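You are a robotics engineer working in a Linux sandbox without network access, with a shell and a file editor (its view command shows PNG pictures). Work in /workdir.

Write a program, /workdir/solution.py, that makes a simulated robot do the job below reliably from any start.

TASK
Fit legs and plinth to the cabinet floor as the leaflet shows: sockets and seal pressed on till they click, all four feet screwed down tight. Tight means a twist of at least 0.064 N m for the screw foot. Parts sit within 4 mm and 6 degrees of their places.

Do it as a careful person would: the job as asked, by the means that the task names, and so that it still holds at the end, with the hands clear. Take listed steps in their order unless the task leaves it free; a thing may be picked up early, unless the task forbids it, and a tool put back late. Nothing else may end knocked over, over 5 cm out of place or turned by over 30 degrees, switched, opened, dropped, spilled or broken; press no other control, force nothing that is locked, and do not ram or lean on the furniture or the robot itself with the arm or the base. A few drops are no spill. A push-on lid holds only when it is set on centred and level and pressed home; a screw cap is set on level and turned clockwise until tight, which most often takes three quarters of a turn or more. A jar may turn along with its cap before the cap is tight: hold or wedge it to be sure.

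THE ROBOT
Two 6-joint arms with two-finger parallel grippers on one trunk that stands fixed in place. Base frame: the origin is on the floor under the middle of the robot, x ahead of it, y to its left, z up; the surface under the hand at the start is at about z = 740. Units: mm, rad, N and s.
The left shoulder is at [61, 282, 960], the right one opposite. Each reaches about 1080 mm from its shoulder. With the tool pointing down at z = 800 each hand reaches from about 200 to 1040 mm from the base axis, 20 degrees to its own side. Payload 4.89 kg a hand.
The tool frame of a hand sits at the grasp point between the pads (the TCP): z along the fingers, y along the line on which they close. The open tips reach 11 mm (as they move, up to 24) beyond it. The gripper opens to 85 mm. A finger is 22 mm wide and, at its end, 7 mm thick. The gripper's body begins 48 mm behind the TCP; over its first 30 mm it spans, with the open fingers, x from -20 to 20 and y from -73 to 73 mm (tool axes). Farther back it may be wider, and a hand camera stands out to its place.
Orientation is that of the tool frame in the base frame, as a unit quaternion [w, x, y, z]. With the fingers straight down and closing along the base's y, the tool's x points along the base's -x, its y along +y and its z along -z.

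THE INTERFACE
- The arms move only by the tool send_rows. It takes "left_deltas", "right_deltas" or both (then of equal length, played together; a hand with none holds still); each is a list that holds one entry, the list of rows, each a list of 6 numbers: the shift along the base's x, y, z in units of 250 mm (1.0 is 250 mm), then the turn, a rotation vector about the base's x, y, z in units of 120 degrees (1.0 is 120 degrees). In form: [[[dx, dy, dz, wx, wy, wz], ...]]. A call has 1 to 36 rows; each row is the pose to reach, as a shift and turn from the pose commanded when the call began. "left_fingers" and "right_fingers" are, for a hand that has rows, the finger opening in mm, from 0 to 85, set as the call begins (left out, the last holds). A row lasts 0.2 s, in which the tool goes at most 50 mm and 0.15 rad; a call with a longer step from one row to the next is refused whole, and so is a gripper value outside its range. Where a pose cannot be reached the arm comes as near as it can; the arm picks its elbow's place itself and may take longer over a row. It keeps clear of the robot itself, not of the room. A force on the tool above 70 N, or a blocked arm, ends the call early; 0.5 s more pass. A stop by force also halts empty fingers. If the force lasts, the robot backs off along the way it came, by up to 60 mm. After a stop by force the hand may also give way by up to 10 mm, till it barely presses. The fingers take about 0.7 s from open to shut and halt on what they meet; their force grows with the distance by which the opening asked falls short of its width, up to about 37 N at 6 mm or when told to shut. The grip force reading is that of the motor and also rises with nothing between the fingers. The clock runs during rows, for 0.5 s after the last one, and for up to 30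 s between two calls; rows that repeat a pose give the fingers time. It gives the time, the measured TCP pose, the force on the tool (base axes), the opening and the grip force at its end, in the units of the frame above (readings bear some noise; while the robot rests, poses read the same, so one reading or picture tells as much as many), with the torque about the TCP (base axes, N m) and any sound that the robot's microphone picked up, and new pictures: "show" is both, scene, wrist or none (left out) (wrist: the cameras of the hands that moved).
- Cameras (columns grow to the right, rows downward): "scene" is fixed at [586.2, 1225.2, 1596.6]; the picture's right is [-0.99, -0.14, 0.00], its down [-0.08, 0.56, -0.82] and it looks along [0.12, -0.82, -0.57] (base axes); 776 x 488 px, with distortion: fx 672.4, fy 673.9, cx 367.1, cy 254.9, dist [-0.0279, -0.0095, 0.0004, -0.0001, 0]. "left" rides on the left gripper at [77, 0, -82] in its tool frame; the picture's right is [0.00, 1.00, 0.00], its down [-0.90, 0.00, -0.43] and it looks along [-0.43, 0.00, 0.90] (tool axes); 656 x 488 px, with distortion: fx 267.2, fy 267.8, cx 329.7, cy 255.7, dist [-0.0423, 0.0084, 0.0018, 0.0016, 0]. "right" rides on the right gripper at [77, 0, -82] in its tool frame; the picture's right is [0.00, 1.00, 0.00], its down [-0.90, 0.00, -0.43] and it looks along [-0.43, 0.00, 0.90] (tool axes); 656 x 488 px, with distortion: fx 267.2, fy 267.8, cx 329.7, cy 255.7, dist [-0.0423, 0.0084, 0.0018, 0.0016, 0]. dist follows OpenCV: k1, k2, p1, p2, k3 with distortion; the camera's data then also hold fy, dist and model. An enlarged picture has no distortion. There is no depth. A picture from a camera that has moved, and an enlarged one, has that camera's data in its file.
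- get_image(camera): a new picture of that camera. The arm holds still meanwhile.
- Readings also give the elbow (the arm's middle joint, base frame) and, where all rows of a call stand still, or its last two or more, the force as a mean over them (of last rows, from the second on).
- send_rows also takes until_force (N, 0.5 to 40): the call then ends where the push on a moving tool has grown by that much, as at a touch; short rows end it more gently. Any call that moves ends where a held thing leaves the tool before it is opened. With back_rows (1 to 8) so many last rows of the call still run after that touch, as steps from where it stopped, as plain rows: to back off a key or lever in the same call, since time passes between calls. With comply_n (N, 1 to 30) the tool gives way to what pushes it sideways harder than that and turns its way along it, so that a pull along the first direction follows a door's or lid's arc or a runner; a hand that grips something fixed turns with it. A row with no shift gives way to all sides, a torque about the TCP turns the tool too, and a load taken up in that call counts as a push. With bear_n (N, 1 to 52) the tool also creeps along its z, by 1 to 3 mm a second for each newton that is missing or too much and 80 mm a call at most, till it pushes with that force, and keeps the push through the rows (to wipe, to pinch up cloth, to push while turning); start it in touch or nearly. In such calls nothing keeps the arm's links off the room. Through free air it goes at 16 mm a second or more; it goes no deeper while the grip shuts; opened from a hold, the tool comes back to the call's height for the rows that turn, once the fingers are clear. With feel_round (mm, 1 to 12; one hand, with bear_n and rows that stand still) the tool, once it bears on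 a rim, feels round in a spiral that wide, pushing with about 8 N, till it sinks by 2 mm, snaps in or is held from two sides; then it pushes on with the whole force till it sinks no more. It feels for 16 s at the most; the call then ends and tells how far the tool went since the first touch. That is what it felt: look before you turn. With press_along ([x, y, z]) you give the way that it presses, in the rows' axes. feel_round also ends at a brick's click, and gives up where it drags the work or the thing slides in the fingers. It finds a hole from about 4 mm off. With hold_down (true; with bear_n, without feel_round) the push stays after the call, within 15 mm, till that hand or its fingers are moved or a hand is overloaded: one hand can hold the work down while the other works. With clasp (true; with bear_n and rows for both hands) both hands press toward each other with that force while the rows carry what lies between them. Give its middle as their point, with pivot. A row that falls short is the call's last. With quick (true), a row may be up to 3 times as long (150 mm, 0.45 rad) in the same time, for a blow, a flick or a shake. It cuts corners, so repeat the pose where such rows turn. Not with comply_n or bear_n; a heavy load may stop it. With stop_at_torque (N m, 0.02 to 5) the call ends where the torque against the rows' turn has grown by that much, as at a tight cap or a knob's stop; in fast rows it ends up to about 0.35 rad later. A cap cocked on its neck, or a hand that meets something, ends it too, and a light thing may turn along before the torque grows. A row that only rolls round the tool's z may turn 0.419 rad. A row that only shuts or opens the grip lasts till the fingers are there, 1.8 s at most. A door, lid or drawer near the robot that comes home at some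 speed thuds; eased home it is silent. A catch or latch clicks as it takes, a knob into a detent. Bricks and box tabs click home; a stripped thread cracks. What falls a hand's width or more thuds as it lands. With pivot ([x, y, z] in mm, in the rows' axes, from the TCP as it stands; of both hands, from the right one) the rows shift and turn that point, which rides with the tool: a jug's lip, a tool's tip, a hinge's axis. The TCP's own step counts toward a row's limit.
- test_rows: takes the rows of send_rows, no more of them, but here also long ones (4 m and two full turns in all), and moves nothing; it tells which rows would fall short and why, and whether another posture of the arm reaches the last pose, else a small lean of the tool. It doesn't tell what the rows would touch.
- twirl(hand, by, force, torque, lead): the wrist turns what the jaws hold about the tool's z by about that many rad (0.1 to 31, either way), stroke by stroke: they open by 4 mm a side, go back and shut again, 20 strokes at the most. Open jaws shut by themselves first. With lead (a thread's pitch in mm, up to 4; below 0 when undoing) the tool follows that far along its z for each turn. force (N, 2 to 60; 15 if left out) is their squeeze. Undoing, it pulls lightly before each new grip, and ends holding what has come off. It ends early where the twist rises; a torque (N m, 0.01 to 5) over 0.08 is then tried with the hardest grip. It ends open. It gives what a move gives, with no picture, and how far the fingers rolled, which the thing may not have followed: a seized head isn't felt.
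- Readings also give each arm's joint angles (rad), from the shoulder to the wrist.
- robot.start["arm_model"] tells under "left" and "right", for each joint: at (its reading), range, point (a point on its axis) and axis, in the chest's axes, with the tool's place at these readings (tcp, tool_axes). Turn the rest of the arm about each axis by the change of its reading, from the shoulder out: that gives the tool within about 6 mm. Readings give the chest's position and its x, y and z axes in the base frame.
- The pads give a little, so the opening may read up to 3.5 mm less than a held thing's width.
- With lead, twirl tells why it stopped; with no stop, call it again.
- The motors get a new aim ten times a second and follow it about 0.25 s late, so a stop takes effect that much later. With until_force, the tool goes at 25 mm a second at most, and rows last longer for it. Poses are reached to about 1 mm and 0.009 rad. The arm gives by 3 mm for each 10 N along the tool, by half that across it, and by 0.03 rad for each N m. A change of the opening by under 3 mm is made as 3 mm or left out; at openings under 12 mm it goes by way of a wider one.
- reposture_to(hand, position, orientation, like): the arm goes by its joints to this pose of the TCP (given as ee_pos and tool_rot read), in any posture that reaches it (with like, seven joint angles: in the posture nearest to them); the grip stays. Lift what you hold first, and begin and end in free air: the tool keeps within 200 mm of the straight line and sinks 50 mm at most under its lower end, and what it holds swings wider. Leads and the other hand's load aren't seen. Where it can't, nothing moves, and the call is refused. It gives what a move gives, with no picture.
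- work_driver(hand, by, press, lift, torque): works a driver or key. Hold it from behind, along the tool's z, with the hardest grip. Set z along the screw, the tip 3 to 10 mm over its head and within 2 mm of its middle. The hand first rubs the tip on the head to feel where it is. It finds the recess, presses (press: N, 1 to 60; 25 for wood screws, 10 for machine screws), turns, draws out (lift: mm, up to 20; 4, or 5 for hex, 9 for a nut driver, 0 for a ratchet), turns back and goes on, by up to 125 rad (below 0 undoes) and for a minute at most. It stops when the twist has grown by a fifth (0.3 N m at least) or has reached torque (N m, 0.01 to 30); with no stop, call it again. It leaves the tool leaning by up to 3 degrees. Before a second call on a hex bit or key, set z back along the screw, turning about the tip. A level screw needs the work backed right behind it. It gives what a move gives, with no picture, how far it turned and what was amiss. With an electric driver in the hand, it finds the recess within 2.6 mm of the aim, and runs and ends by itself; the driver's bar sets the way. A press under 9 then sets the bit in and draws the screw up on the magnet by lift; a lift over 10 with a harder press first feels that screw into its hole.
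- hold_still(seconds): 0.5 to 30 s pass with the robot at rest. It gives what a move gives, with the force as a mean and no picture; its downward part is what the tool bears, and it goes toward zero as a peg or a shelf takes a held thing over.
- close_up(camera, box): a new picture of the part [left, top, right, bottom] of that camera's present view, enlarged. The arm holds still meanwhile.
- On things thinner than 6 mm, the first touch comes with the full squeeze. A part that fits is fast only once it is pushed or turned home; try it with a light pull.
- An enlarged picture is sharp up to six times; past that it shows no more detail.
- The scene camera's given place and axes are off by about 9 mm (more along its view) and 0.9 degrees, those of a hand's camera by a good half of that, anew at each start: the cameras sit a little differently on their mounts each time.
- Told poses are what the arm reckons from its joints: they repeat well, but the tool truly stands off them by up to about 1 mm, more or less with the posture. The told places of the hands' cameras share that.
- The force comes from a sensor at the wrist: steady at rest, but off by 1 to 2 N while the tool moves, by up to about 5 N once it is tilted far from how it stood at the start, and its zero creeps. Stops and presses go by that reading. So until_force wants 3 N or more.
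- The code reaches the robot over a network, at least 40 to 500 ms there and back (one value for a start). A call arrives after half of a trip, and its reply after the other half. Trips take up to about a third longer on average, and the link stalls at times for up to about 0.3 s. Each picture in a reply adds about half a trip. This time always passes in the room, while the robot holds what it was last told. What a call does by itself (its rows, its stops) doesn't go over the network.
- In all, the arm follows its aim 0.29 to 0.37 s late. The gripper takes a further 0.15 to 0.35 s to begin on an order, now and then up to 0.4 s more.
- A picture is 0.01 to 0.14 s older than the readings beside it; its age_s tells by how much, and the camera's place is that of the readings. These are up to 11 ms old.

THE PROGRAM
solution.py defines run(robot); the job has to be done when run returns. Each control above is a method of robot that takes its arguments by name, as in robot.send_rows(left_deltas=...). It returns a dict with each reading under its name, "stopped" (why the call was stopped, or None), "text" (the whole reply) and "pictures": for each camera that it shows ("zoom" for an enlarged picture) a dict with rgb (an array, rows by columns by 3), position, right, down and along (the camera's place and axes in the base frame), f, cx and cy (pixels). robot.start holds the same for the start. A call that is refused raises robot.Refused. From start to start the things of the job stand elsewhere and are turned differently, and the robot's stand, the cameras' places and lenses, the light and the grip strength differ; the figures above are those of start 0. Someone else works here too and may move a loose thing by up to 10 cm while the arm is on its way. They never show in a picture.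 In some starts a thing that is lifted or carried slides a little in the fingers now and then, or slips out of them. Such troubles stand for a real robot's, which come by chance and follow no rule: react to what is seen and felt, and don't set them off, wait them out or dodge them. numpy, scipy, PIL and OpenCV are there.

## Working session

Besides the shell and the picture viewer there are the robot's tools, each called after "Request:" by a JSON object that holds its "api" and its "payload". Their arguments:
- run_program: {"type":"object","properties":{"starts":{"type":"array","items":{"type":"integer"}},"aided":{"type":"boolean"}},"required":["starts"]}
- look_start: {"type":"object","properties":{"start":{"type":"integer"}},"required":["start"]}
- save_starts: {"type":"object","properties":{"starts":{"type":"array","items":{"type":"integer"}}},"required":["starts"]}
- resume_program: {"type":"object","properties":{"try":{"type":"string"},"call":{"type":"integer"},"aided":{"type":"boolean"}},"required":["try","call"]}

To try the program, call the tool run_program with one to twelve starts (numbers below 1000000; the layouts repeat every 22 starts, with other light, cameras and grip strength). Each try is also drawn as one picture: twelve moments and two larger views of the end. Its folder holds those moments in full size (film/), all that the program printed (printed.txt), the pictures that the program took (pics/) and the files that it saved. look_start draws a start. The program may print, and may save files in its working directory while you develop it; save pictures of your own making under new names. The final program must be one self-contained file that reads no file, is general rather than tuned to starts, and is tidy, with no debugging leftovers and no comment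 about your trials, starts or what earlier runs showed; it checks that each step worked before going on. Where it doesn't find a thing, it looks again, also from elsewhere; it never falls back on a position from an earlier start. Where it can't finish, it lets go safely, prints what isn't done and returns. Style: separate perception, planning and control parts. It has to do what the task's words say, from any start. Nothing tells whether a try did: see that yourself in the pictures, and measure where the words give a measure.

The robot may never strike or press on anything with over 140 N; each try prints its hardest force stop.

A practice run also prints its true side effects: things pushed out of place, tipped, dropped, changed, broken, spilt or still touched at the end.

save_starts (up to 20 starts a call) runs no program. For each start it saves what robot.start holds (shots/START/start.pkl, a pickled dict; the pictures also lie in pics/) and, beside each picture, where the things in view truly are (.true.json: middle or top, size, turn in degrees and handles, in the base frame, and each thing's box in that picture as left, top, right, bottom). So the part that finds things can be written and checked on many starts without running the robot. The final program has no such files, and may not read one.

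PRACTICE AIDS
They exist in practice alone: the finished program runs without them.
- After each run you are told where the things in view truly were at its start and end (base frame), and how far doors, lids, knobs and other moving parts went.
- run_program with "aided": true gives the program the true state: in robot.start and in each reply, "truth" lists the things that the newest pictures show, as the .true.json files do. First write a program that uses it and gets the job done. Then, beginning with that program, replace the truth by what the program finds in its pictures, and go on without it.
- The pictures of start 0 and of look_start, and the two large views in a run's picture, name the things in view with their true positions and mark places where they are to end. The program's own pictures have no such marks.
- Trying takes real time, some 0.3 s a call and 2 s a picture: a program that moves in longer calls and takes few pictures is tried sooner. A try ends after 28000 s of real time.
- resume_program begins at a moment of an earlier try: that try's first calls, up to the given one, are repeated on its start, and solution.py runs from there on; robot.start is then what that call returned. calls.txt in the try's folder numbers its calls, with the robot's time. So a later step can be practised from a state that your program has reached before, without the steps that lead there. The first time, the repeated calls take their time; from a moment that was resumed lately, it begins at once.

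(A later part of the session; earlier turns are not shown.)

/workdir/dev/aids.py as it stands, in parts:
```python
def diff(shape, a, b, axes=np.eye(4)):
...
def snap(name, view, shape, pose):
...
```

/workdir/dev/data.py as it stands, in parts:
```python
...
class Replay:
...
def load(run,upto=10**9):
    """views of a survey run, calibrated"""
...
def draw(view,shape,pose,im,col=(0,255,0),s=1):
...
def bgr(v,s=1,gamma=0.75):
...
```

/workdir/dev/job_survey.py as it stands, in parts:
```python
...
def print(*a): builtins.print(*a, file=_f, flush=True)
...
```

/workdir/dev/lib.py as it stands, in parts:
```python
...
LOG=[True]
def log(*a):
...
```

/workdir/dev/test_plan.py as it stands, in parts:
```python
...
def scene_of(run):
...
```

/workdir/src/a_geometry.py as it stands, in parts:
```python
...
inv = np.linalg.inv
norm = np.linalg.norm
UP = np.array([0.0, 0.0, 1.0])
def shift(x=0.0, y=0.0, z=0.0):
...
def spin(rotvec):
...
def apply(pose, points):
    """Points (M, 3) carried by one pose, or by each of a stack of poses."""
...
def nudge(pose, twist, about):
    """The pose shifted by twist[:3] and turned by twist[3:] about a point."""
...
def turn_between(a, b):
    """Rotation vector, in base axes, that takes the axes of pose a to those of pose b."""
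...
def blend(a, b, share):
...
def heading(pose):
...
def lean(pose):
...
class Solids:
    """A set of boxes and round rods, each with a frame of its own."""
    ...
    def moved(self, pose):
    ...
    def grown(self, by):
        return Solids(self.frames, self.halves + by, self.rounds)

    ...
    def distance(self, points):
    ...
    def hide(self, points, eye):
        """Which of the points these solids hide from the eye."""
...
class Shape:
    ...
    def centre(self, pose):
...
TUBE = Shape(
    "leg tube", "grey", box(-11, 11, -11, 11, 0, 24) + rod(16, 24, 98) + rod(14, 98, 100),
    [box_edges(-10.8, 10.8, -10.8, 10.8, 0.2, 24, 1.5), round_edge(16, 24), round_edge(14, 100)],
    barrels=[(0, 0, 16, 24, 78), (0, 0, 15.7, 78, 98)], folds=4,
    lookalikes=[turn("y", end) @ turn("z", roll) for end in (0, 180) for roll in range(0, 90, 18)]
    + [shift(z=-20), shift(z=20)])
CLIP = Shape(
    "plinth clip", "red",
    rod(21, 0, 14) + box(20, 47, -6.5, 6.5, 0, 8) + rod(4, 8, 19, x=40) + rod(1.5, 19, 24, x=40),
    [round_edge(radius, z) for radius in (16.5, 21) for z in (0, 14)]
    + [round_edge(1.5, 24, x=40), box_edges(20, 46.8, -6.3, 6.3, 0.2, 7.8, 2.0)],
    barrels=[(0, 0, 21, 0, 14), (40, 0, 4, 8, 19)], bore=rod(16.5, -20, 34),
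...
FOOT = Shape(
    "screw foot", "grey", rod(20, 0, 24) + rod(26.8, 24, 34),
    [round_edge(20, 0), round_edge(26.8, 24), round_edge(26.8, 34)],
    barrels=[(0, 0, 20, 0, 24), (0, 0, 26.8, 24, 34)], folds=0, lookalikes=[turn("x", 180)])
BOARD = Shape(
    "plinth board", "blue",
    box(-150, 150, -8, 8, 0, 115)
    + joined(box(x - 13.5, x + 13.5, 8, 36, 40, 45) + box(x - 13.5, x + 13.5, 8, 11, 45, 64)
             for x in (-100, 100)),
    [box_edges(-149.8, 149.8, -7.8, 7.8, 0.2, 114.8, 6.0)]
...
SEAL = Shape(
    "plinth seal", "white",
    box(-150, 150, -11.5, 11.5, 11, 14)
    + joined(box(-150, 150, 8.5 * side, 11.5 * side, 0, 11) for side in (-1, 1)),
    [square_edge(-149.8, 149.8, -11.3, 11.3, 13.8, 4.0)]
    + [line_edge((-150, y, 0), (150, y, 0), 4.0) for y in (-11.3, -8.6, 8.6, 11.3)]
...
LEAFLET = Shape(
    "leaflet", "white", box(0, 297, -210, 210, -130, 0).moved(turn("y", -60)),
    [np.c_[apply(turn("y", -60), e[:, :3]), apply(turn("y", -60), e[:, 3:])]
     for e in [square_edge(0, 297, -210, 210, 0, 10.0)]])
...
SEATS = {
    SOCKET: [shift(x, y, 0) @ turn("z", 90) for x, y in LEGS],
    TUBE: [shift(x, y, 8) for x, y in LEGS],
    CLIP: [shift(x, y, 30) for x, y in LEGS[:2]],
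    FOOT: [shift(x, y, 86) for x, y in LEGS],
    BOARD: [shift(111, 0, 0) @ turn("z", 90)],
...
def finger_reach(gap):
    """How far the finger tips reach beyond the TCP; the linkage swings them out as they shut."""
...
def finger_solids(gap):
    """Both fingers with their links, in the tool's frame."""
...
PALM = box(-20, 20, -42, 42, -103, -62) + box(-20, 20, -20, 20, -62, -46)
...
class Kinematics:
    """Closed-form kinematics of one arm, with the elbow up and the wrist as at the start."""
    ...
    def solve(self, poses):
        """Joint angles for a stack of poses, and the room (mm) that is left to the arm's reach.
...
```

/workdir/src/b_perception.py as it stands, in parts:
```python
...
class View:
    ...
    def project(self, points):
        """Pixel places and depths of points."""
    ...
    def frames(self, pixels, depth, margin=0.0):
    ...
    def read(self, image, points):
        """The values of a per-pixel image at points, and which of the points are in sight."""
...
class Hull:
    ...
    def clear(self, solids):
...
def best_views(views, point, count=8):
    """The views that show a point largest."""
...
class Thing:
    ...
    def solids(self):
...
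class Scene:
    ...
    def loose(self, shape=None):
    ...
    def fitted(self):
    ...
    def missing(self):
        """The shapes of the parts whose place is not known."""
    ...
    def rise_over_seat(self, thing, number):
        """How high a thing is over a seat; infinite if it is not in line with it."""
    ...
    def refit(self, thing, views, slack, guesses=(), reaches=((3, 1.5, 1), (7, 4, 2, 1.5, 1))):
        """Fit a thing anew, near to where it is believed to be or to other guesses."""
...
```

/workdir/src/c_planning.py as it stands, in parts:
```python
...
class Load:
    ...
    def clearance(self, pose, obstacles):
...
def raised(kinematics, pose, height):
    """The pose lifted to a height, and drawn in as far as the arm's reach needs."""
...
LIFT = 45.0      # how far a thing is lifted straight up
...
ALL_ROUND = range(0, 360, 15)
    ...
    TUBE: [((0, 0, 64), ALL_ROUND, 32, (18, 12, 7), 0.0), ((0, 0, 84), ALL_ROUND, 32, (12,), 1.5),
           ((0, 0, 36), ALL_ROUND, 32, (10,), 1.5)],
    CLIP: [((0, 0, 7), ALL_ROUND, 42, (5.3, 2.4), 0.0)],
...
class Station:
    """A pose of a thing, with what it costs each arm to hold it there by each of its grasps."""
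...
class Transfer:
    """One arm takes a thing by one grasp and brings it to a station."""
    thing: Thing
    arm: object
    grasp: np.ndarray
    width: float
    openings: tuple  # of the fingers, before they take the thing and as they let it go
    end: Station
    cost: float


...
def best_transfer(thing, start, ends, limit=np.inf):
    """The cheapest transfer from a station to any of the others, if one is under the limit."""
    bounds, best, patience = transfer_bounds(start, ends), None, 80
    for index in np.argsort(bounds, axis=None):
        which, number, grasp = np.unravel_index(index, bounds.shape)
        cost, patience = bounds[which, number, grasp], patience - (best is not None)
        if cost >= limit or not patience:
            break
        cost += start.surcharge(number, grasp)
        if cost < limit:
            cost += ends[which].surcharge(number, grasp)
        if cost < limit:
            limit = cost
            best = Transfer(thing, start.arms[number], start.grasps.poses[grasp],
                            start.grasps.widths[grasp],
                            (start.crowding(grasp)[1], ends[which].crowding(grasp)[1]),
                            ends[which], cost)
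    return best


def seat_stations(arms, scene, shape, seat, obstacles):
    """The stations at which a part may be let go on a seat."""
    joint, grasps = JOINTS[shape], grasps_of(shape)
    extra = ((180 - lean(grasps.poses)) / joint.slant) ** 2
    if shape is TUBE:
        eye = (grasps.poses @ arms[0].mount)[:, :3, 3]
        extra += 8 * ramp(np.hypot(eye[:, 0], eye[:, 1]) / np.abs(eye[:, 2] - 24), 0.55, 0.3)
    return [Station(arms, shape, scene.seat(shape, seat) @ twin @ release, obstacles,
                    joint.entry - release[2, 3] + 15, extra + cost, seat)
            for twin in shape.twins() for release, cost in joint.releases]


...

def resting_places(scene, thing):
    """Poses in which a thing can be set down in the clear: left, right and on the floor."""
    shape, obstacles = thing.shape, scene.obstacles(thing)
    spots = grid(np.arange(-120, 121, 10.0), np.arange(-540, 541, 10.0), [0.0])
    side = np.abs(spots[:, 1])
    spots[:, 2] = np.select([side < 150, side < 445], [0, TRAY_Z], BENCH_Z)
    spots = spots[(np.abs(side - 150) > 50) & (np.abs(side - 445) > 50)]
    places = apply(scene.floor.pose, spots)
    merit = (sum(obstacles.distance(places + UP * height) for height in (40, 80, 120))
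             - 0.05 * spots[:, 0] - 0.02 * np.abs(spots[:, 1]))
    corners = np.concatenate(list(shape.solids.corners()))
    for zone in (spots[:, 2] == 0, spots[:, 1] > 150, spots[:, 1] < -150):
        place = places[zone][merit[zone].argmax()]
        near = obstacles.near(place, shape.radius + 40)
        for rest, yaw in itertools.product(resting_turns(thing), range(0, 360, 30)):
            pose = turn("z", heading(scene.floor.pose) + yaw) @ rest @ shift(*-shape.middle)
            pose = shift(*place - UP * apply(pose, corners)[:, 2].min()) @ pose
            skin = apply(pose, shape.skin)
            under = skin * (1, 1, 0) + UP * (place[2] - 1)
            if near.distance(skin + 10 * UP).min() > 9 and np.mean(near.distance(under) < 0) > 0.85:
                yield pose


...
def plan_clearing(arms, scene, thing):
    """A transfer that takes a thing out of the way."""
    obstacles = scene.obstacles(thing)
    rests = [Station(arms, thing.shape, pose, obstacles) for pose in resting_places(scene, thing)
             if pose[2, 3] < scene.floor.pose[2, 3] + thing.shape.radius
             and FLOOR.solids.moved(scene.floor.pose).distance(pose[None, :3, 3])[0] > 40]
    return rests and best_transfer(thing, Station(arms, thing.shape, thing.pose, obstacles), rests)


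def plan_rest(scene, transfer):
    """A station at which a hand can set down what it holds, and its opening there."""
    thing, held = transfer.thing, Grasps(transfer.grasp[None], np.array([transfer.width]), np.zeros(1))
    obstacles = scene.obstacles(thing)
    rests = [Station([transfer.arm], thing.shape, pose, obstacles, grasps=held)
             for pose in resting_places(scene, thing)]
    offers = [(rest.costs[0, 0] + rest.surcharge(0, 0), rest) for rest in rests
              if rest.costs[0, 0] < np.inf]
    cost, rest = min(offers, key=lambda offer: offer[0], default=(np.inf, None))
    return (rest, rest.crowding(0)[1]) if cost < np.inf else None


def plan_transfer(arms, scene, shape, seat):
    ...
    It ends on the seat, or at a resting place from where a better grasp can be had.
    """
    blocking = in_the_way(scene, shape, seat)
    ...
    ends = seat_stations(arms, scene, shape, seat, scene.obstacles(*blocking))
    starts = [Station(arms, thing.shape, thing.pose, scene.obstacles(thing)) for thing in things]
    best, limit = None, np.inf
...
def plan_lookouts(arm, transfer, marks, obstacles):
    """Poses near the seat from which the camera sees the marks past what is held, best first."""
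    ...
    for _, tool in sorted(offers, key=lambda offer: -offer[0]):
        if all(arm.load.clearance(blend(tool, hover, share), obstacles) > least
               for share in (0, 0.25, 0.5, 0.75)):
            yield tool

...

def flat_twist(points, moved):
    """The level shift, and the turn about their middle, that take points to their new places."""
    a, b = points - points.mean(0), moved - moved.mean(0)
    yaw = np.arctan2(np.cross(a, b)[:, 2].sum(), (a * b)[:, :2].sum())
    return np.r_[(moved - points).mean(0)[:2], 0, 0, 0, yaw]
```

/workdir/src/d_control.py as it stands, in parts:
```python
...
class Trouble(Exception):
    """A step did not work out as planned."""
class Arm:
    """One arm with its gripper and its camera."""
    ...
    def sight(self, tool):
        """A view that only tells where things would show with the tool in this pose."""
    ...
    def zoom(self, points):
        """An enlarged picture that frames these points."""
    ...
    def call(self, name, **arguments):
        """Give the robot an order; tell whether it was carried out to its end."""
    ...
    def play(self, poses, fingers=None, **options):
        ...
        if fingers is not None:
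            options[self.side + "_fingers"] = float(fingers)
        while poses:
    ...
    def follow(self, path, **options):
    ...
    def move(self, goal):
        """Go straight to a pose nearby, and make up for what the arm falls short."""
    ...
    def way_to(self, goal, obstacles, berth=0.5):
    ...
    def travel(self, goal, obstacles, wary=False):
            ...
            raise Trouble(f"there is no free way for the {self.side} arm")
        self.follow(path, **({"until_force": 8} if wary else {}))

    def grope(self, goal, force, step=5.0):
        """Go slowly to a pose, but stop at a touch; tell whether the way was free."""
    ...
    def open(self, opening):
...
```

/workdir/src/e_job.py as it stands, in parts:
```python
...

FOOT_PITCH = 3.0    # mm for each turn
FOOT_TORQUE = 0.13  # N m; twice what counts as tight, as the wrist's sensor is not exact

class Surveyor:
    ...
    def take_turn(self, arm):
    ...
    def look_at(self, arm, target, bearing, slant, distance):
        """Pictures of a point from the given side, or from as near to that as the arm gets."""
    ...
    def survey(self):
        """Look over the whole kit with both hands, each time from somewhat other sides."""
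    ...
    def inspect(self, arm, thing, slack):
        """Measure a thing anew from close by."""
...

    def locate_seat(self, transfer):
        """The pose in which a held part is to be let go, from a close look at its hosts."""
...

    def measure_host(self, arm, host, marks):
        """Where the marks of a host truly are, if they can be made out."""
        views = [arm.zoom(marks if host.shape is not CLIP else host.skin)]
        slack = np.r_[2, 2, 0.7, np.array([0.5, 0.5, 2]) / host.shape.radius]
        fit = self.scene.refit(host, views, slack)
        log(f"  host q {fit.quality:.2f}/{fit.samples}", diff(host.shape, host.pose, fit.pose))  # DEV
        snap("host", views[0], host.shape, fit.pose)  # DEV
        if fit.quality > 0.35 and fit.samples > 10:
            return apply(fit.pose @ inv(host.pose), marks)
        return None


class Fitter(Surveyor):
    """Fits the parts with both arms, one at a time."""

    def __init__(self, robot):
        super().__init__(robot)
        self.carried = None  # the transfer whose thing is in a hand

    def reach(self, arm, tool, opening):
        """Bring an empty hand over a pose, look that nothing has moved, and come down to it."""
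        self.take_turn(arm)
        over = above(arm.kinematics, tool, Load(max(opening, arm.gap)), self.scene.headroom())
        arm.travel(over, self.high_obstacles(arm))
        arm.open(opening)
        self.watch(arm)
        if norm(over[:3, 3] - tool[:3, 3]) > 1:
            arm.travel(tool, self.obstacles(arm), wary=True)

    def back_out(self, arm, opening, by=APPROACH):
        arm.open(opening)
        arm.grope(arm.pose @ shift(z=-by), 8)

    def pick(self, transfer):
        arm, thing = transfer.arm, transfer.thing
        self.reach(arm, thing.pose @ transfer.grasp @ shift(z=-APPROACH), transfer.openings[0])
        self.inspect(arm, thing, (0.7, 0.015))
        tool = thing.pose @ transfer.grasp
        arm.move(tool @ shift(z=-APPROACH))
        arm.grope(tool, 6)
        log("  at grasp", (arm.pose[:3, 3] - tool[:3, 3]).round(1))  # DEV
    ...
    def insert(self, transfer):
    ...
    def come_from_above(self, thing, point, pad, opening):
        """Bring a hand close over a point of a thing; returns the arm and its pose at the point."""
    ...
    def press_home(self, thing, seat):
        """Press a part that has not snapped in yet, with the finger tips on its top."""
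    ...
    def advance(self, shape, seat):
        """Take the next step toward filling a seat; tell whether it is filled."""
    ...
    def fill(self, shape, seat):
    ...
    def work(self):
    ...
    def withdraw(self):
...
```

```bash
            self.inspect(arm, thing, (2, 0.03))
            if thing.snapped:
                return
        if self.scene.rise_over_seat(thing, seat) > 1.5:
            raise Trouble(f"the {thing.shape.name} does not snap in")

    def screw(self, foot, seat):
        """Turn a foot down its thread until it is tight."""
        arm, tool = self.come_from_above(foot, 29 * UP, lambda _: (0, 0, finger_reach(54) - 14), 72)
        left = self.scene.rise_over_seat(foot, seat)
        arm.grope(tool, 6)
        tight, turns = 0, 0.0
        while tight < 2 and turns < 6:
            arm.call("twirl", hand=arm.side, by=6.3, force=25, torque=FOOT_TORQUE, lead=FOOT_PITCH)
            rolled = abs(arm.reply["fingers rolled"]) / (2 * np.pi)
            turns += max(rolled, 0.2)
            tight = tight + 1 if "twist" in (arm.reply["stopped"] or "") and rolled < (0.1 if tight else 9) else 0
            log("  twirl", f"{rolled:.2f}", (arm.pose[:3, 3] - tool[:3, 3]).round(1), arm.force, arm.reply["clock"])  # DEV
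            arm.move(shift(z=-min(FOOT_PITCH * turns, left)) @ tool)
        foot.pose = shift(z=-min(FOOT_PITCH * turns, left)) @ foot.pose
        arm.open(72)
        arm.grope(shift(z=20) @ arm.pose, 8)
        arm.move(raised(arm.kinematics, arm.pose, arm.pose[2, 3] + 25))
        self.inspect(arm, foot, (2, 0.03))
        if tight < 2 or self.scene.rise_over_seat(foot, seat) > 3 or arm.heard("crack"):
            raise Trouble("the screw foot does not come tight")

    def on_seat(self, shape, seat):
        """The loose part that sits on a seat, if there is one; it may not be fast yet."""
        joint = JOINTS[shape]
        most = joint.entry + 3 if joint.snaps else 14 if shape is FOOT else 5
        return next((thing for thing in self.scene.loose(shape)
                     if self.scene.rise_over_seat(thing, seat) < most), None)

    def advance(self, shape, seat):
        """Take the next step toward filling a seat; tell whether it is filled."""
        self.find_lost(shape)
        thing = self.on_seat(shape, seat)
        if thing:
            if shape is FOOT:
                self.screw(thing, seat)
            elif JOINTS[shape].snaps and not thing.snapped:
                self.press_home(thing, seat)
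            log("  off seat", diff(shape, self.scene.seat(shape, seat), thing.pose))  # DEV
            thing.pose, thing.seat = self.scene.seat(shape, seat), seat
            return True
        transfer = plan_transfer(self.arms, self.scene, shape, seat)
        if not transfer:
            for thing in self.scene.loose(shape):
                self.lose(thing)
            raise Trouble(f"no way is found to bring a {shape.name} to its place")
        log(f"{shape.name} {seat} [{CLOCK[0]:.0f} s]: {transfer.arm.side} from", transfer.thing.centre.round(), f"tilt {180 - lean(transfer.grasp):.0f} cost {transfer.cost:.1f}", "rest" if transfer.end.seat is None else "")  # DEV
        self.pick(transfer)
        if transfer.end.seat is None:
            self.set_down(transfer)
        else:
            self.insert(transfer)
        return False

    def empty_hands(self):
        """After a mishap: set down what is still held, or note where it has slipped out."""
        transfer = self.carried
        if not transfer:
            return
        arm, thing = transfer.arm, transfer.thing
        thing.pose = arm.pose @ inv(transfer.grasp)
        try:
            plan = arm.width and plan_rest(self.scene, transfer)
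            if plan:
                transfer.end, transfer.openings = plan[0], (None, plan[1])
                self.set_down(transfer)
        except Trouble as trouble:
            print("While setting down:", trouble)
        if self.carried:
            self.carried = None
            try:
                if arm.width:
                    arm.grope(shift(z=-250) @ arm.pose, 3)
            except Trouble as trouble:
                print("While lowering:", trouble)
            thing.pose = arm.pose @ inv(transfer.grasp)
            self.lose(thing)
            self.back_out(arm, transfer.width + 10)

    def fill(self, shape, seat):
        for _ in range(14):
            try:
                if self.advance(shape, seat):
                    return
            except Trouble as trouble:
                print(f"{shape.name} {seat + 1}: {trouble}")
                log("TROUBLE", trouble, CLOCK[0])  # DEV
                self.empty_hands()
        raise Trouble(f"a {shape.name} could not be fitted")

    def work(self):
        self.survey()
        for shape, seats in SEATS.items():
            for seat in range(len(seats)):
                self.fill(shape, seat)

    def withdraw(self):
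        for arm in self.arms if self.scene else ():
            try:
                self.park(arm)
            except Trouble as trouble:
                print("While withdrawing:", trouble)

    def undone(self):
        fitted = [(thing.shape, thing.seat) for thing in self.scene.fitted()] if self.scene else []
        return [f"{shape.name} {seat + 1}" for shape, seats in SEATS.items()
                for seat in range(len(seats)) if (shape, seat) not in fitted]


def run(robot):
    fitter = Fitter(robot)
    try:
        fitter.work()
    except Trouble as trouble:
        print("Stopped:", trouble)
    fitter.withdraw()
    undone = fitter.undone()
    print("Not done: " + ", ".join(undone) if undone else "All parts are fitted.")
E
python3 - <<'E'
import pickle
log=pickle.load(open('/workdir/runs/014_start24/log.pkl','rb'))
r=[r for n,k,r in log if n=='send_rows'][40]
print({k:v for k,v in r.items() if k not in('text','truth','pictures')})
print([ (k,v) for n,_,r in log if n=='close_up' for k,v in r['pictures']['zoom'].items()][:12])
E
grep -n "twirl" -A3 runs/010_start0/calls.txt | cut -c1-300 | head
```

```text
{'stopped': None, 'clock': 133.8, 'left_ee_pos': [839.1, 69.6, 797.4], 'left_tool_rot': [-0.004, 0.002, 1.0, -0.001], 'left_force': [2.5, -1.3, -0.2], 'left_mean force': [2.13, -0.92, 0.51], 'left_moment': [-0.01, -0.33, -0.14], 'left_finger_gap': 43.9, 'left_finger_force': 38.1, 'left_joint angles': [0.264, 1.072, 0.0, 0.817, 1.881, 1.567, 0.26], 'left_elbow': [418.0, 316.0, 1163.1], 'right_ee_pos': [480.1, -519.9, 1020.0], 'right_tool_rot': [-0.002, 0.0, 1.0, 0.001], 'right_force': [0.5, -0.6, 0.1], 'right_mean force': [0.22, -0.98, 0.32], 'right_moment': [0.09, 0.07, 0.03], 'right_finger_gap': 85.2, 'right_finger_force': 0.0, 'right_joint angles': [-0.55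, -0.148, 0.0, 2.025, 1.873, 1.571, -0.548], 'right_elbow': [10.1, -380.8, 1379.9], "left joints allow a turn about the tool's z of": [3.316, -2.793], 'chest position': [0.0, 0.0, 960.1], 'chest axes': [[1.0, 0.0, -0.0001], [0.0, 1.0, 0.0], [0.0001, 0.0, 1.0]]}
[('position', array([592.9, 468.8, 926.3])), ('right', array([-1.e-04,  1.e+00, -7.e-04])), ('down', array([8.992e-01, 4.000e-04, 4.374e-01])), ('along', array([ 4.374e-01, -6.000e-04, -8.992e-01])), ('f', 1169.5), ('cx', 329.5), ('cy', 241.2), ('age_s', 0.091), ('position', array([764. ,  70.1, 902. ])), ('right', array([-5.0e-04,  1.0e+00, -4.4e-03])), ('down', array([0.9042, 0.0023, 0.427 ])), ('along', array([ 0.427 , -0.0038, -0.9042]))]
53:53 168.5 s twirl
54-54 168.8 s get_image
55:55 200.6 s twirl
56-56 200.9 s get_image
57:57 240.6 s twirl
58-58 240.8 s get_image
```

```bash
cd /workdir && cat > dev/ed.py <<'E'
G='/workdir/src/a_geometry.py'; P='/workdir/src/b_perception.py'; C='/workdir/src/c_planning.py'; D='/workdir/src/d_control.py'; J='/workdir/src/e_job.py'
def sub(path, old, new, count=1):
    s=open(path).read(); assert s.count(old)>=1, (path, old[:60]); open(path,'w').write(s.replace(old,new,count))
def between(path, a, b, new):
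    s=open(path).read(); i=s.index(a); j=s.index(b,i) if b else len(s); open(path,'w').write(s[:i]+new+s[j:])
E
cd dev && python3 - <<'E'
from ed import *
sub(C,'''    openings: tuple  # of the fingers, before they take the thing and as they let it go
    end: Station''','''    openings: tuple  # of the fingers, before they take the thing and as they let it go
    lift: float
    end: Station''')
sub(C,'''                            ends[which], cost)''','''                            start.rise, ends[which], cost)''')
sub(C,'''def seat_stations(''','''def start_station(arms, scene, thing):
    """The station where a thing lies; it is lifted until it is free of what it sits in or on."""
    obstacles = scene.obstacles(thing)
    free = (rise for rise in (LIFT, 70, 95) if obstacles.distance(thing.skin + (rise - 10) * UP).min() > -2)
    return Station(arms, thing.shape, thing.pose, obstacles, next(free, LIFT))


def seat_stations(''')
sub(C,'starts = [Station(arms, thing.shape, thing.pose, scene.obstacles(thing)) for thing in things]','starts = [start_station(arms, scene, thing) for thing in things]')
between(C,'    rests = [Station(arms, thing.shape, pose, obstacles) for pose in resting_places(scene, thing)\n             if','\n\n\ndef plan_rest','''    rests = [Station(arms, thing.shape, pose, obstacles)
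             for pose in resting_places(scene, thing, on_floor=False)]
    return rests and best_transfer(thing, start_station(arms, scene, thing), rests)''')
sub(C,'def resting_places(scene, thing):','def resting_places(scene, thing, on_floor=True):')
sub(C,'for zone in (spots[:, 2] == 0, spots[:, 1] > 150, spots[:, 1] < -150):','for zone in [spots[:, 1] > 150, spots[:, 1] < -150] + [spots[:, 2] == 0] * on_floor:')
between(J,'        tight, turns = 0, 0.0','    def on_seat','''        tight, turns = False, 0.0
        arm.sounds.clear()
        for _ in range(8):
            arm.call("twirl", hand=arm.side, by=6.3, force=25, torque=FOOT_TORQUE, lead=FOOT_PITCH)
            rolled = abs(arm.reply.get("fingers rolled", 6.3))
            tight = "twist" in (arm.reply["stopped"] or "") and rolled < 0.5
            turns += rolled / (2 * np.pi)
            log("  twirl", f"{rolled:.2f}", (arm.pose[:3, 3] - tool[:3, 3]).round(1), arm.force, arm.reply["clock"], [k for k in arm.reply if "left" not in k and "right" not in k] if turns < 1.1 else "")  # DEV
            sunk = shift(z=-min(FOOT_PITCH * turns, left))
            arm.move(sunk @ tool)
            if tight:
                break
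        foot.pose = sunk @ foot.pose
        arm.open(72)
        arm.grope(shift(z=20) @ arm.pose, 8)
        arm.move(raised(arm.kinematics, arm.pose, arm.pose[2, 3] + 25))
        self.inspect(arm, foot, (2, 0.03))
        if not tight or self.scene.rise_over_seat(foot, seat) > 3:
            raise Trouble("the screw foot does not come tight")

''')
E
cat > job_front.py <<'E'


def _front(self):
    self.survey()
    for shape in SEATS:
        for seat in range(min(2, len(SEATS[shape]))):
            self.fill(shape, seat)
    self.withdraw()
    for n in range(2):
        log("truth", [(t["name"], t["centre"], t["yaw"], t["tilt"]) for t in self.robot.get_image(camera="scene").get("truth", []) if t["name"] in ("plinth board", "plinth seal", "plinth clip")])
        if n: break
        foot = next(t for t in self.scene.fitted() if t.shape is FOOT)
        arm, tool = self.come_from_above(foot, 29 * UP, lambda _: (0, 0, finger_reach(54) - 14), 72)
        arm.grope(tool, 6)
        for torque in (0.2, 0.3, 0.45, 0.7, 1.0):
            arm.call("twirl", hand=arm.side, by=1.5, force=25, torque=torque, lead=3)
            log("strip test", torque, arm.reply.get("fingers rolled"), arm.reply["stopped"], arm.sounds[-2:])
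            arm.move(tool)
        arm.grope(shift(z=40) @ arm.pose, 8)


Fitter.work = _front
E
cd .. && python3 dev/build.py dev/job_front.py && cat dev/test_plan.py
```

```text
2220 lines
import sys; sys.path.insert(0,'/workdir/dev')
from data import *
lib.LOG[0]=False
def scene_of(run):
    f=run+'/scene.pkl'; names={s.name:s for s in SEATS}
    if not os.path.exists(f):
        views,floor,truth,R=load(run); sc=Scene(floor); sc.discover([v for v in views if not v.zoomed])
        pickle.dump((floor,sc.leaflet.pose,[(t.shape.name,t.pose) for t in sc.things]),open(f,'wb'))
    floor,L,ts=pickle.load(open(f,'rb')); sc=Scene(floor); sc.leaflet=Thing(LEAFLET,L); sc.things=[Thing(names[n],p) for n,p in ts]
    return sc
if __name__=='__main__':
  for run in sys.argv[1:]:
    sc=scene_of(run); R=Replay(run); arms=[Arm(R,s) for s in('left','right')]; out=[]; t0=time.time()
    for shape,seats in SEATS.items():
        out.append('|')
        for k in range(len(seats)):
            for n in range(4):
                if not sc.loose(shape): out.append('NONE'); break
                tr=plan_transfer(arms,sc,sc.loose(shape),k)
                if tr is None: out.append('FAIL'); t=sc.loose(shape)[0]; t.pose=sc.seat(shape,k); t.seat=k; break
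                out.append(f"{tr.arm.side[0]}{180-lean(tr.grasp):.0f}"+(f"x{tr.grasp[0,3]:.0f}" if shape.radius>100 else '')+f":{tr.cost:.0f}"+('' if tr.end.seat is not None else f'>{lean(tr.end.pose):.0f}'))
                tr.thing.pose=tr.end.pose; tr.thing.seat=tr.end.seat
                if tr.end.seat is not None: tr.thing.pose=sc.seat(shape,k); break
    print(run[-7:],sc.floor.pose[:2,3].round(),'%.0fs'%(time.time()-t0),sc.missing(),' '.join(out),flush=True)
```

```bash
cd /workdir/dev && cat > mock.py <<'E'
"""kinematic dry run of the job on cached scenes: no pictures, no physics"""
from test_plan import *
import traceback
class Mock:
    Refused=Refused
    def __init__(s,run):
        s.start=Replay(run).start; s.r={k:v for k,v in s.start.items() if k!='pictures'}; s.r['clock']=0.; s.kin={k:Kinematics(s.start,k) for k in('left','right')}; s.turned=0; s.F=None
        s.pose={k:Arm(s,k).pose for k in s.kin}
    def reply(s,text='',stopped=None,**k): return dict(s.r,text=text,stopped=stopped,**k)
    def send_rows(s,**kw):
        side='left' if 'left_deltas' in kw else 'right'; rows=np.array(kw[side+'_deltas'][0]); p0=s.pose[side]; last=p0; text=''
        assert len(rows)<=36
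        for r in rows:
            p=spin(r[3:]*np.radians(120))@p0; p[:3,3]=p0[:3,3]+r[:3]*250
            if norm(p[:3,3]-last[:3,3])>50 or norm(turn_between(last,p))>0.15: raise Refused('step')
            j,room=s.kin[side].solve(p)
            if room<-1.5: text='out of reach %.0f'%room
            last=p
        s.pose[side]=p; s.r[side+'_ee_pos']=p[:3,3].tolist(); s.r[side+'_tool_rot']=np.roll(Rotation.from_matrix(p[:3,:3]).as_quat(),1).tolist()
        s.r[side+'_joint angles']=np.insert(j,2,0).tolist(); s.r['clock']+=0.2*len(rows)*(1+('until_force' in kw))+0.8
        f=kw.get(side+'_fingers')
        if f is not None: s.r[side+'_finger_gap']=max(f,s.width) if f==0 else f
        if kw.get('bear_n',0)>40: text+='heard: snap'
        return s.reply(text)
    def twirl(s,**kw):
        s.turned+=1; return s.reply(stopped='twist' if s.turned%4==0 else None,**{'fingers rolled':0.1 if s.turned%4==0 else 6.3})
class Dry(Fitter):
    def survey(s): pass
    def search(s,p): pass
    def lose(s,t): pass
    def watch(s,arm): pass
    def inspect(s,arm,t,slack): pass
    def check_grasp(s,tr): pass
    def measure_host(s,arm,host,marks):
        v=arm.sight(arm.pose); tr=s.carried
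        hid=(finger_solids(round(arm.gap))+PALM).moved(arm.pose)+tr.thing.shape.solids.moved(arm.pose@inv(tr.grasp))+s.scene.obstacles(tr.thing).grown(-1)
        seen=(v.frames(*v.project(marks),4)&~hid.hide(marks,v.eye)).mean(); s.out.append('v%.0f'%(seen*100)) if seen<0.95 else 0
        return marks
    def pick(s,tr):
        s.robot.width=tr.width; shape=tr.thing.shape
        s.out.append(f"{shape.name[-4]}{tr.arm.side[0]}{180-lean(tr.grasp):.0f}"+(f"x{tr.grasp[0,3]:.0f}" if shape.radius>100 else '')+f":{tr.cost:.0f}"+('' if tr.end.seat is not None else f'>{lean(tr.end.pose):.0f}'))
        super().pick(tr)
    def let_go(s,tr,falls_to=None):
        super().let_go(tr,falls_to)
        if tr.end.seat is None: tr.thing.pose=tr.end.pose
    def come_from_above(s,*a):
        arm,tool=super().come_from_above(*a); s.out.append(f'^{arm.side[0]}{180-lean(tool):.0f}'); return arm,tool
    def fill(s,shape,seat):
        for _ in range(5):
            try:
                if s.advance(shape,seat): return
            except Trouble as e:
                s.out.append(f'<<{shape.name} {seat}: {e}>>'); 
                if VERB: traceback.print_exc()
                break
        s.carried=None
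        for a in s.arms: a.open(85)
        if s.scene.loose(shape): t=s.scene.loose(shape)[0]; t.pose=s.scene.seat(shape,seat); t.seat=seat
VERB='-v' in sys.argv
if __name__=='__main__':
  for run in [a for a in sys.argv[1:] if a!='-v']:
    M=Mock(run); F=Dry(M); F.scene=scene_of(run); F.out=[]; t0=time.time(); lib.LOG[0]=VERB
    F.work()
    seal=F.scene.things[[t.shape for t in F.scene.things].index(SEAL)]; M.width=0
    try: F.press_home(seal,0)
    except Trouble as e: F.out.append(f'<<{e}>>')
    F.withdraw()
    print(run[-7:],F.scene.floor.pose[:2,3].round(),'cpu %.0fs sim %.0fs'%(time.time()-t0,M.r['clock']),F.scene.missing(),' '.join(F.out),flush=True)
E
export OMP_NUM_THREADS=1 OPENBLAS_NUM_THREADS=1; cd /workdir; (timeout 550 python3 dev/mock.py runs/013_start2[2-7] > /tmp/m1.txt 2>&1 & timeout 550 python3 dev/mock.py runs/013_start2[89] runs/013_start3* > /tmp/m2.txt 2>&1; wait); cat /tmp/m1.txt /tmp/m2.txt
```

```text
start22 [795. -31.] cpu 15s sim 773s [] cr0:0 cl0:0 cr0:0 cl0:0 tl20:1 tl10:0 tl60:6 tl75:8 cr10:4 cr10:8 fr0:0 ^r0 fr10:0 ^l0 fr0:0 ^r0 fr0:0 ^l0 or20x-22:1 v0 v88 sr30x4:2 v92 ^r9
start23 [795.  69.] cpu 20s sim 839s [] cl0:0 cl0:0 cl0:0 cl0:0 tr10:0 tl0:0 tl0:0 tl75:9 cl10:4 cr40:10>0 cl0:4 fr0:0 ^r0 fl0:0 ^l0 fr0:0 ^r0 fr10:0 ^l0 or30x-43:4 v0 v0 sl40x27:4 v88 ^l6
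start24 [795. 169.] cpu 15s sim 882s [] cl0:0 cl0:0 cl0:0 cl0:0 tl0:0 tl0:0 tl75:9 v62 tl105:14>90 tl60:6 cl0:3 cr50:12>0 cl0:3 fl0:0 ^l0 fl0:0 ^l0 fr0:0 ^l0 fl20:1 ^l0 or20x-2:6>0 ol0x0:0 v0 sl20x1:2 v80 ^l0
start25 [795.  70.] cpu 26s sim 907s [] cl0:0 cl0:0 cl0:0 cl20:2 tl10:0 v42 tl0:0 v42 tl10:0 v42 tl105:12>90 tl40:5 v42 cl10:4 cr30:10>0 cl0:3 fr0:0 ^r0 fl0:0 ^l0 fr0:0 ^r0 fr105:8>74 fl20:2 ^l0 or30x-23:3 v0 v0 sl40x27:4 ^l6
start26 [795. -29.] cpu 12s sim 822s [] cr0:0 cl0:0 cl0:0 cl0:0 tl20:1 v42 tl0:0 v42 tl0:0 v42 tl105:13>90 tl50:5 v42 cr0:4 cl0:4 fr0:0 ^r0 fr10:0 ^l0 fr0:0 ^r0 fr0:0 ^l0 or20x-22:1 v88 v0 sr30x4:2 v90 ^r9
start27 [795. -29.] cpu 12s sim 789s [] cr0:0 cl0:0 cl0:0 cl10:1 tl20:3 tl40:4 tl105:13>90 tl50:5 <<leg tube 3: no way is found to bring a leg tube to its place>> cr0:4 cl0:4 fr0:0 ^r0 fl10:0 ^l0 fr0:0 ^r0 fr0:0 ^l0 or20x-22:1 v0 v88 sr30x4:3 v84 ^r9
start28 [845. 170.] cpu 26s sim 838s [] cl0:0 cl0:0 cl0:0 cl10:1 tl10:0 tl0:0 tl0:0 tl0:0 cl10:4 cr20:11>0 cl0:4 fl10:0 ^l1 fl0:0 ^l0 fl0:0 ^l0 fl10:0 ^l0 or30x-23:8>0 ol40x4:2 v0 sl50x53:12 v14 ^l9
start29 [795.  70.] cpu 14s sim 880s [] cl0:0 cl0:0 cl0:0 cl0:0 tl10:0 tl0:0 tl60:6 tl120:13>90 tl40:5 cl10:4 cr60:14>0 cl0:3 fr0:0 ^r0 fl0:0 ^l0 fr0:0 ^r0 fr10:0 ^l0 or30x-23:3 v0 v0 sl40x27:4 ^l6
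start30 [794.  70.] cpu 20s sim 922s [] cl0:0 cl0:0 cl0:0 cl0:0 tl10:0 v42 tl30:4 v42 tl105:13>90 tl60:6 v42 tl120:14>90 tl60:6 v42 cl10:4 cr60:14>0 cl0:3 fr0:0 ^r0 fl0:0 ^l0 fr0:0 ^r0 fr0:0 ^l0 or20x-22:7 v88 sr40x27:4 ^l6
start31 [846. -30.] cpu 8s sim 777s [] cr20:2 cl0:0 cl0:0 cl0:0 tl30:1 tl20:1 tl20:3 tl75:8 cr20:4 cl10:4 fr10:0 ^r0 fr20:1 ^l1 fr0:0 ^r0 fr0:0 ^l0 or30x-23:6 v0 v0 sr50x50:7 v14 ^r20
start35 [795. -30.] cpu 10s sim 785s [] cr10:1 cl0:0 cl0:0 cl10:1 tr0:0 v42 tl0:0 v42 tl0:0 v42 tl60:6 v42 cr0:3 cl20:5 fr0:0 ^r0 fr10:0 ^l0 fr0:0 ^r0 fr0:0 ^l0 or20x-22:1 v88 v0 sr30x4:2 v91 ^r9
start36 [795.  69.] cpu 33s sim 870s [] cr0:0 cl0:0 cl0:0 cl30:4 tl10:0 tl0:0 tl0:0 tl50:5 cl10:4 cr0:10>0 cl0:3 fr0:0 ^r0 fl0:0 ^l0 fl0:0 ^r0 fr90:7>74 fl10:1 ^l0 or30x-43:4 v0 v0 sl40x27:4 ^l6
```

```bash
cd /workdir && cat > dev/dbg8.py <<'E'
from test_plan import *
run='runs/013_start27'; sc=scene_of(run); R=Replay(run); arms=[Arm(R,s) for s in('left','right')]
print('leaflet',sc.leaflet.pose[:3,3],heading(sc.leaflet.pose))
for t in sc.loose(TUBE): print(t.centre,t.pose[:3,2],sc.leaflet.solids.distance(t.skin).min(), (inv(sc.leaflet.pose)@t.pose)[:3,3],(inv(sc.leaflet.pose)@t.pose)[:3,2])
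views,floor,truth,R=load(run)
t=min(sc.loose(TUBE),key=lambda t:sc.leaflet.solids.distance(t.skin).min())
ims=[]
for v in best_views(views,t.centre,6):
    c,d=v.project(t.centre[None]); s=2.2*d[0]/v.f*0.75; M=np.array([[s,0,200-s*c[0,0]],[0,s,200-s*c[0,1]]])
    im=bgr(v); draw(v,LEAFLET,sc.leaflet.pose,im,(0,0,255)); ims.append(cv2.warpAffine(im,M,(400,400),flags=cv2.INTER_CUBIC))
cv2.imwrite('/tmp/a.png',np.vstack([np.hstack(ims[:3]),np.hstack(ims[3:6])]))
E
python3 dev/dbg8.py
```

```text
leaflet [1033.48   66.45  744.48] 4.382111652021484
[1035.26  309.75  754.54] [ 0.99 -0.11  0.01] 8.151619610230398 [-28.81 251.56   9.49] [ 0.98 -0.18  0.01]
[1019.16  370.01  754.73] [0.97 0.23 0.01] 75.73323369409204 [-40.45 295.82   9.39] [0.99 0.16 0.01]
[905.53 470.62 754.75] [-0.02  1.    0.01] 174.69354677455004 [-99.68 362.87   9.13] [0.06 1.   0.01]
[825.04 473.89 755.11] [-0.09  1.    0.01] 228.52527455710197 [-175.78  372.19    9.59] [-0.02  1.    0.01]
```

View /tmp/a.png

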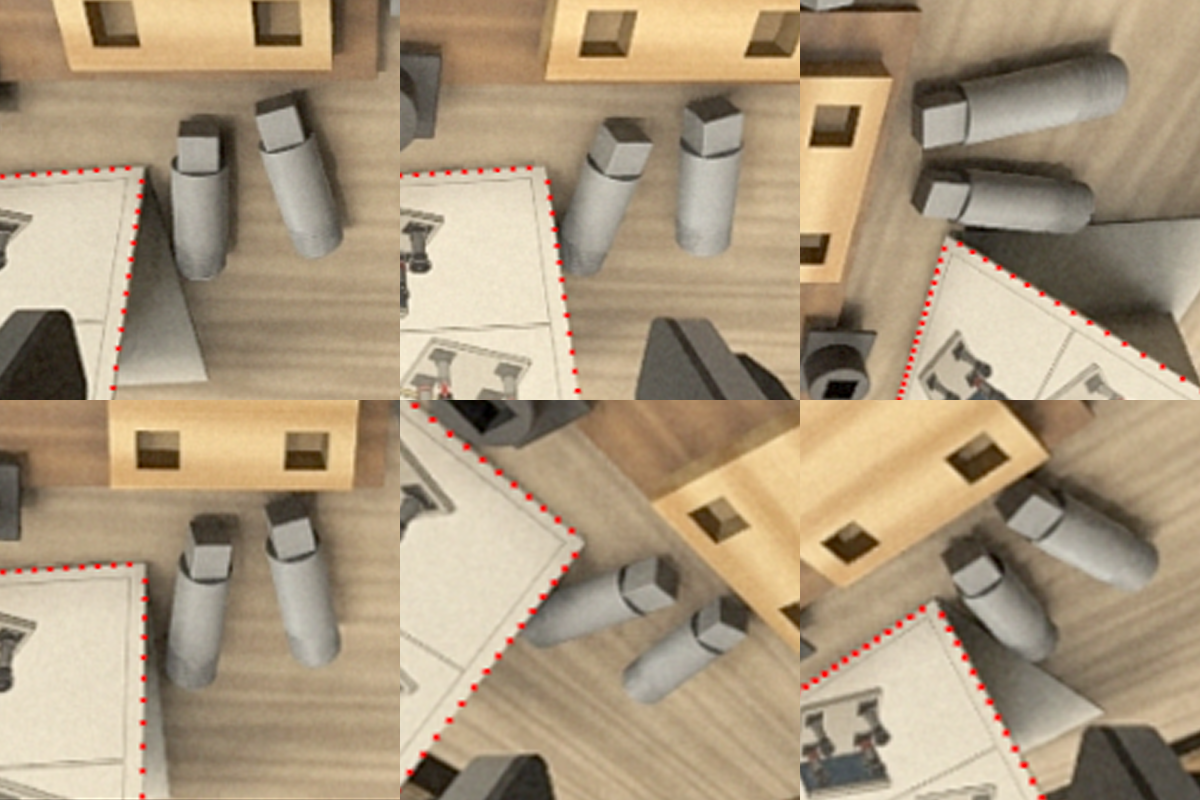

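```bash
cd /workdir/dev && python3 - <<'E'
from ed import *
sub(G,'return Solids(self.frames, self.halves + by, self.rounds)','return Solids(self.frames, np.maximum(self.halves + by, 0.01), self.rounds)')
sub(C,'''           ((0, 0, 36), ALL_ROUND, 32, (10,), 1.5)],''','''           ((0, 0, 36), ALL_ROUND, 32, (10,), 1.5), ((0, 0, 25), ALL_ROUND, 32, (7,), 3.5),
           ((0, 0, 7), range(0, 360, 90), 22, (7,), 3.5)],''')
sub(C,'''    end: Station
    cost: float
''','''    end: Station
    cost: float
    aim: np.ndarray = None  # where the thing is to be let go, if that was measured beforehand
''')
sub(C,'''        if all(arm.load.clearance(blend(tool, hover, share), obstacles) > least
               for share in (0, 0.25, 0.5, 0.75)):
''','''        way = [shift(z=60) @ tool, *(blend(tool, hover, share) for share in (0, 0.25, 0.5, 0.75))]
        if all(arm.load.clearance(pose, obstacles) > least for pose in way):
''')
sub(C,'''def flat_twist(points, moved):
    """The level shift, and the turn about their middle, that take points to their new places."""
    a, b = points - points.mean(0), moved - moved.mean(0)
    yaw = np.arctan2(np.cross(a, b)[:, 2].sum(), (a * b)[:, :2].sum())
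    return np.r_[(moved - points).mean(0)[:2], 0, 0, 0, yaw]
''','''def follow_marks(pose, marks, moved):
    """The pose shifted and turned on the level, as the marks have moved."""
    marks, moved = np.concatenate(marks), np.concatenate(moved)
    a, b = marks - marks.mean(0), moved - moved.mean(0)
    yaw = np.arctan2(np.cross(a, b)[:, 2].sum(), (a * b)[:, :2].sum())
    return nudge(pose, np.r_[(moved - marks).mean(0)[:2], 0, 0, 0, yaw], marks.mean(0))
''')
between(J,'    def locate_seat','class Fitter','''    def measure_host(self, arm, host, marks):
        """Where the marks of a host truly are, if they can be made out."""
        views = [arm.zoom(host.skin if host.shape in (CLIP, BOARD) else marks)]
        slack = np.r_[2, 2, 0.7, np.array([0.5, 0.5, 2]) / host.shape.radius]
        fit = self.scene.refit(host, views, slack)
        log(f"  host q {fit.quality:.2f}/{fit.samples}", diff(host.shape, host.pose, fit.pose))  # DEV
        snap("host", views[0], host.shape, fit.pose)  # DEV
        if fit.quality > 0.35 and fit.samples > 10:
            return apply(fit.pose @ inv(host.pose), marks)
        return None

    def locate_pins(self, transfer):
        """Where the board belongs; as it would hide the clips, they are measured beforehand."""
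        arm, end = transfer.arm, transfer.end
        self.take_turn(arm)
        hosts, moved = self.scene.marks(BOARD, end.seat), []
        for clip, marks in hosts:
            sights = (self.measure_host(arm, clip, marks) for sight in PIN_VIEWS
                      if self.look_at(arm, marks.mean(0), *sight))
            moved.append(next((points for points in sights if points is not None), marks))
        return follow_marks(end.pose, [marks for _, marks in hosts], moved)

    def locate_seat(self, transfer):
        """Carry a part near its seat, and find where it is to be let go."""
        arm, thing, end = transfer.arm, transfer.thing, transfer.end
        host, marks = self.scene.marks(thing.shape, end.seat)[0]
        obstacles, visited = self.obstacles(arm, thing), []
        for tool in itertools.islice(plan_lookouts(arm, transfer, marks, obstacles), 40):
            fresh = all(norm(tool[:3, 3] - place) > 35 for place in visited)
            path = fresh and len(visited) < 3 and arm.way_to(tool, obstacles)
            if path:
                arm.follow(path)
                visited.append(tool[:3, 3])
                self.check_grasp(transfer)
                if transfer.aim is not None:
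                    return transfer.aim
                moved = self.measure_host(arm, host, marks)
                if moved is not None:
                    return follow_marks(end.pose, [marks], [moved])
        if not visited:
            raise Trouble(f"there is no free way to the seat of the {thing.shape.name}")
        return end.pose


''')
sub(J,'''
FOOT_PITCH =''','''# Views of a clip's pin, past the foot above it.
PIN_VIEWS = [(70, 35, 240), (-70, 35, 240), (50, 45, 280), (-50, 45, 280)]

FOOT_PITCH =''')
sub(J,'''        self.pick(transfer)
        if transfer.end''','''        if shape is BOARD and transfer.end.seat is not None:
            transfer.aim = self.locate_pins(transfer)
        self.pick(transfer)
        if transfer.end''')
s=open('mock.py').read()
s=s.replace("+tr.thing.shape.solids.moved(arm.pose@inv(tr.grasp))+s.scene.obstacles(tr.thing).grown(-1)","+(tr.thing.shape.solids.moved(arm.pose@inv(tr.grasp)) if tr else Solids())+s.scene.obstacles(tr and tr.thing).grown(-1)")
s=s.replace("class Dry","Arm.look=lambda s:1\nclass Dry")
open('mock.py','w').write(s)
E
cd /workdir; python3 dev/build.py dev/job_front.py; export OMP_NUM_THREADS=1 OPENBLAS_NUM_THREADS=1; (timeout 550 python3 dev/mock.py runs/013_start2[2-7] > /tmp/m1.txt 2>&1 & timeout 550 python3 dev/mock.py runs/013_start2[89] runs/013_start3* > /tmp/m2.txt 2>&1; wait); cat /tmp/m1.txt /tmp/m2.txt
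```

```text
2235 lines
start22 [795. -31.] cpu 16s sim 781s [] cr0:0 cl0:0 cr0:0 cl0:0 tl20:1 tl10:0 tl60:6 tl75:8 cr10:4 cr10:8 fr0:0 ^r0 fr10:0 ^l0 fr0:0 ^r0 fr0:0 ^l0 v85 v85 or20x-22:1 sr30x4:2 v92 ^r9
start23 [795.  69.] cpu 21s sim 848s [] cl0:0 cl0:0 cl0:0 cl0:0 tr10:0 tl0:0 tl0:0 tl75:9 cl10:4 cr40:10>0 cl0:4 fr0:0 ^r0 fl0:0 ^l0 fr0:0 ^r0 fr10:0 ^l0 v88 v85 or30x-43:4 sl40x27:4 v88 ^l6
start24 [795. 169.] cpu 17s sim 888s [] cl0:0 cl0:0 cl0:0 cl0:0 tl0:0 tl0:0 tl75:9 v64 tl105:14>90 tl60:6 cl0:3 cr50:12>0 cl0:3 fl0:0 ^l0 fl0:0 ^l0 fr0:0 ^l0 fl20:1 ^l0 or20x-2:6>0 v85 v85 ol0x0:0 sl20x1:2 v80 ^l0
start25 [795.  70.] cpu 27s sim 915s [] cl0:0 cl0:0 cl0:0 cl20:2 tl10:0 tl0:0 tl10:0 tl105:12>90 tl40:5 cl10:4 cr30:10>0 cl0:3 fr0:0 ^r0 fl0:0 ^l0 fr0:0 ^r0 fr105:8>74 fl20:2 ^l0 v85 v88 or30x-23:3 sl40x27:4 ^l6
start26 [795. -29.] cpu 13s sim 830s [] cr0:0 cl0:0 cl0:0 cl0:0 tl20:1 tl0:0 tl0:0 tl105:13>90 tl50:5 cr0:4 cl0:4 fr0:0 ^r0 fr10:0 ^l0 fr0:0 ^r0 fr0:0 ^l0 v85 v85 or20x-22:1 sr30x4:2 v90 ^r9
While withdrawing: there is no free way for the left arm
start27 [795. -29.] cpu 15s sim 394s [] cr0:0 cl0:0 cl0:0 cl10:1 tl20:3 tl40:4 tl105:13>90 tl50:5 tl105:15>90 tl50:5 <<leg tube 3: there is no free way for the left arm>> cr0:4 <<plinth clip 0: there is no free way for the left arm>> cr10:5 <<plinth clip 1: there is no free way for the left arm>> fr0:0 <<screw foot 0: there is no free way for the left arm>> fl10:0 <<screw foot 1: there is no free way for the left arm>> fr0:0 <<screw foot 2: there is no free way for the left arm>> fr0:0 <<screw foot 3: there is no free way for the left arm>> <<plinth board 0: there is no free way for the left arm>> sr30x4:3 <<plinth seal 0: there is no free way for the left arm>> <<there is no free way for the left arm>>
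start28 [845. 170.] cpu 29s sim 849s [] cl0:0 cl0:0 cl0:0 cl10:1 tl10:0 tl0:0 tl0:0 tl0:0 cl10:4 cr20:11>0 cl0:4 fl10:0 ^l1 fl0:0 ^l0 fl0:0 ^l0 fl10:0 ^l0 or30x-23:8>0 v85 v85 ol40x4:2 sl50x53:12 v14 ^l9
start29 [795.  70.] cpu 15s sim 888s [] cl0:0 cl0:0 cl0:0 cl0:0 tl10:0 tl0:0 tl60:6 tl120:13>90 tl40:5 cl10:4 cr60:14>0 cl0:3 fr0:0 ^r0 fl0:0 ^l0 fr0:0 ^r0 fr10:0 ^l0 v85 v88 or30x-23:3 sl40x27:4 ^l6
start30 [794.  70.] cpu 21s sim 930s [] cl0:0 cl0:0 cl0:0 cl0:0 tl10:0 tl30:4 tl105:13>90 tl60:6 tl120:14>90 tl60:6 cl10:4 cr60:14>0 cl0:3 fr0:0 ^r0 fl0:0 ^l0 fr0:0 ^r0 fr0:0 ^l0 v85 v88 or20x-22:7 sr40x27:4 ^l6
start31 [846. -30.] cpu 8s sim 785s [] cr20:2 cl0:0 cl0:0 cl0:0 tl30:1 tl20:1 tl20:3 tl75:8 cr20:4 cl10:4 fr10:0 ^r0 fr20:1 ^l1 fr0:0 ^r0 fr0:0 ^l0 v85 v88 or30x-23:6 sr50x50:7 v14 ^r20
start35 [795. -30.] cpu 10s sim 793s [] cr10:1 cl0:0 cl0:0 cl10:1 tr0:0 tl0:0 tl0:0 tl60:6 cr0:3 cl20:5 fr0:0 ^r0 fr10:0 ^l0 fr0:0 ^r0 fr0:0 ^l0 v85 v85 or20x-22:1 sr30x4:2 v91 ^r9
start36 [795.  69.] cpu 38s sim 879s [] cr0:0 cl0:0 cl0:0 cl30:4 tl10:0 tl0:0 tl0:0 tl50:5 cl10:4 cr0:10>0 cl0:3 fr0:0 ^r0 fl0:0 ^l0 fl0:0 ^r0 fr90:7>74 fl10:1 ^l0 v88 v85 or30x-43:4 sl40x27:4 ^l6
```

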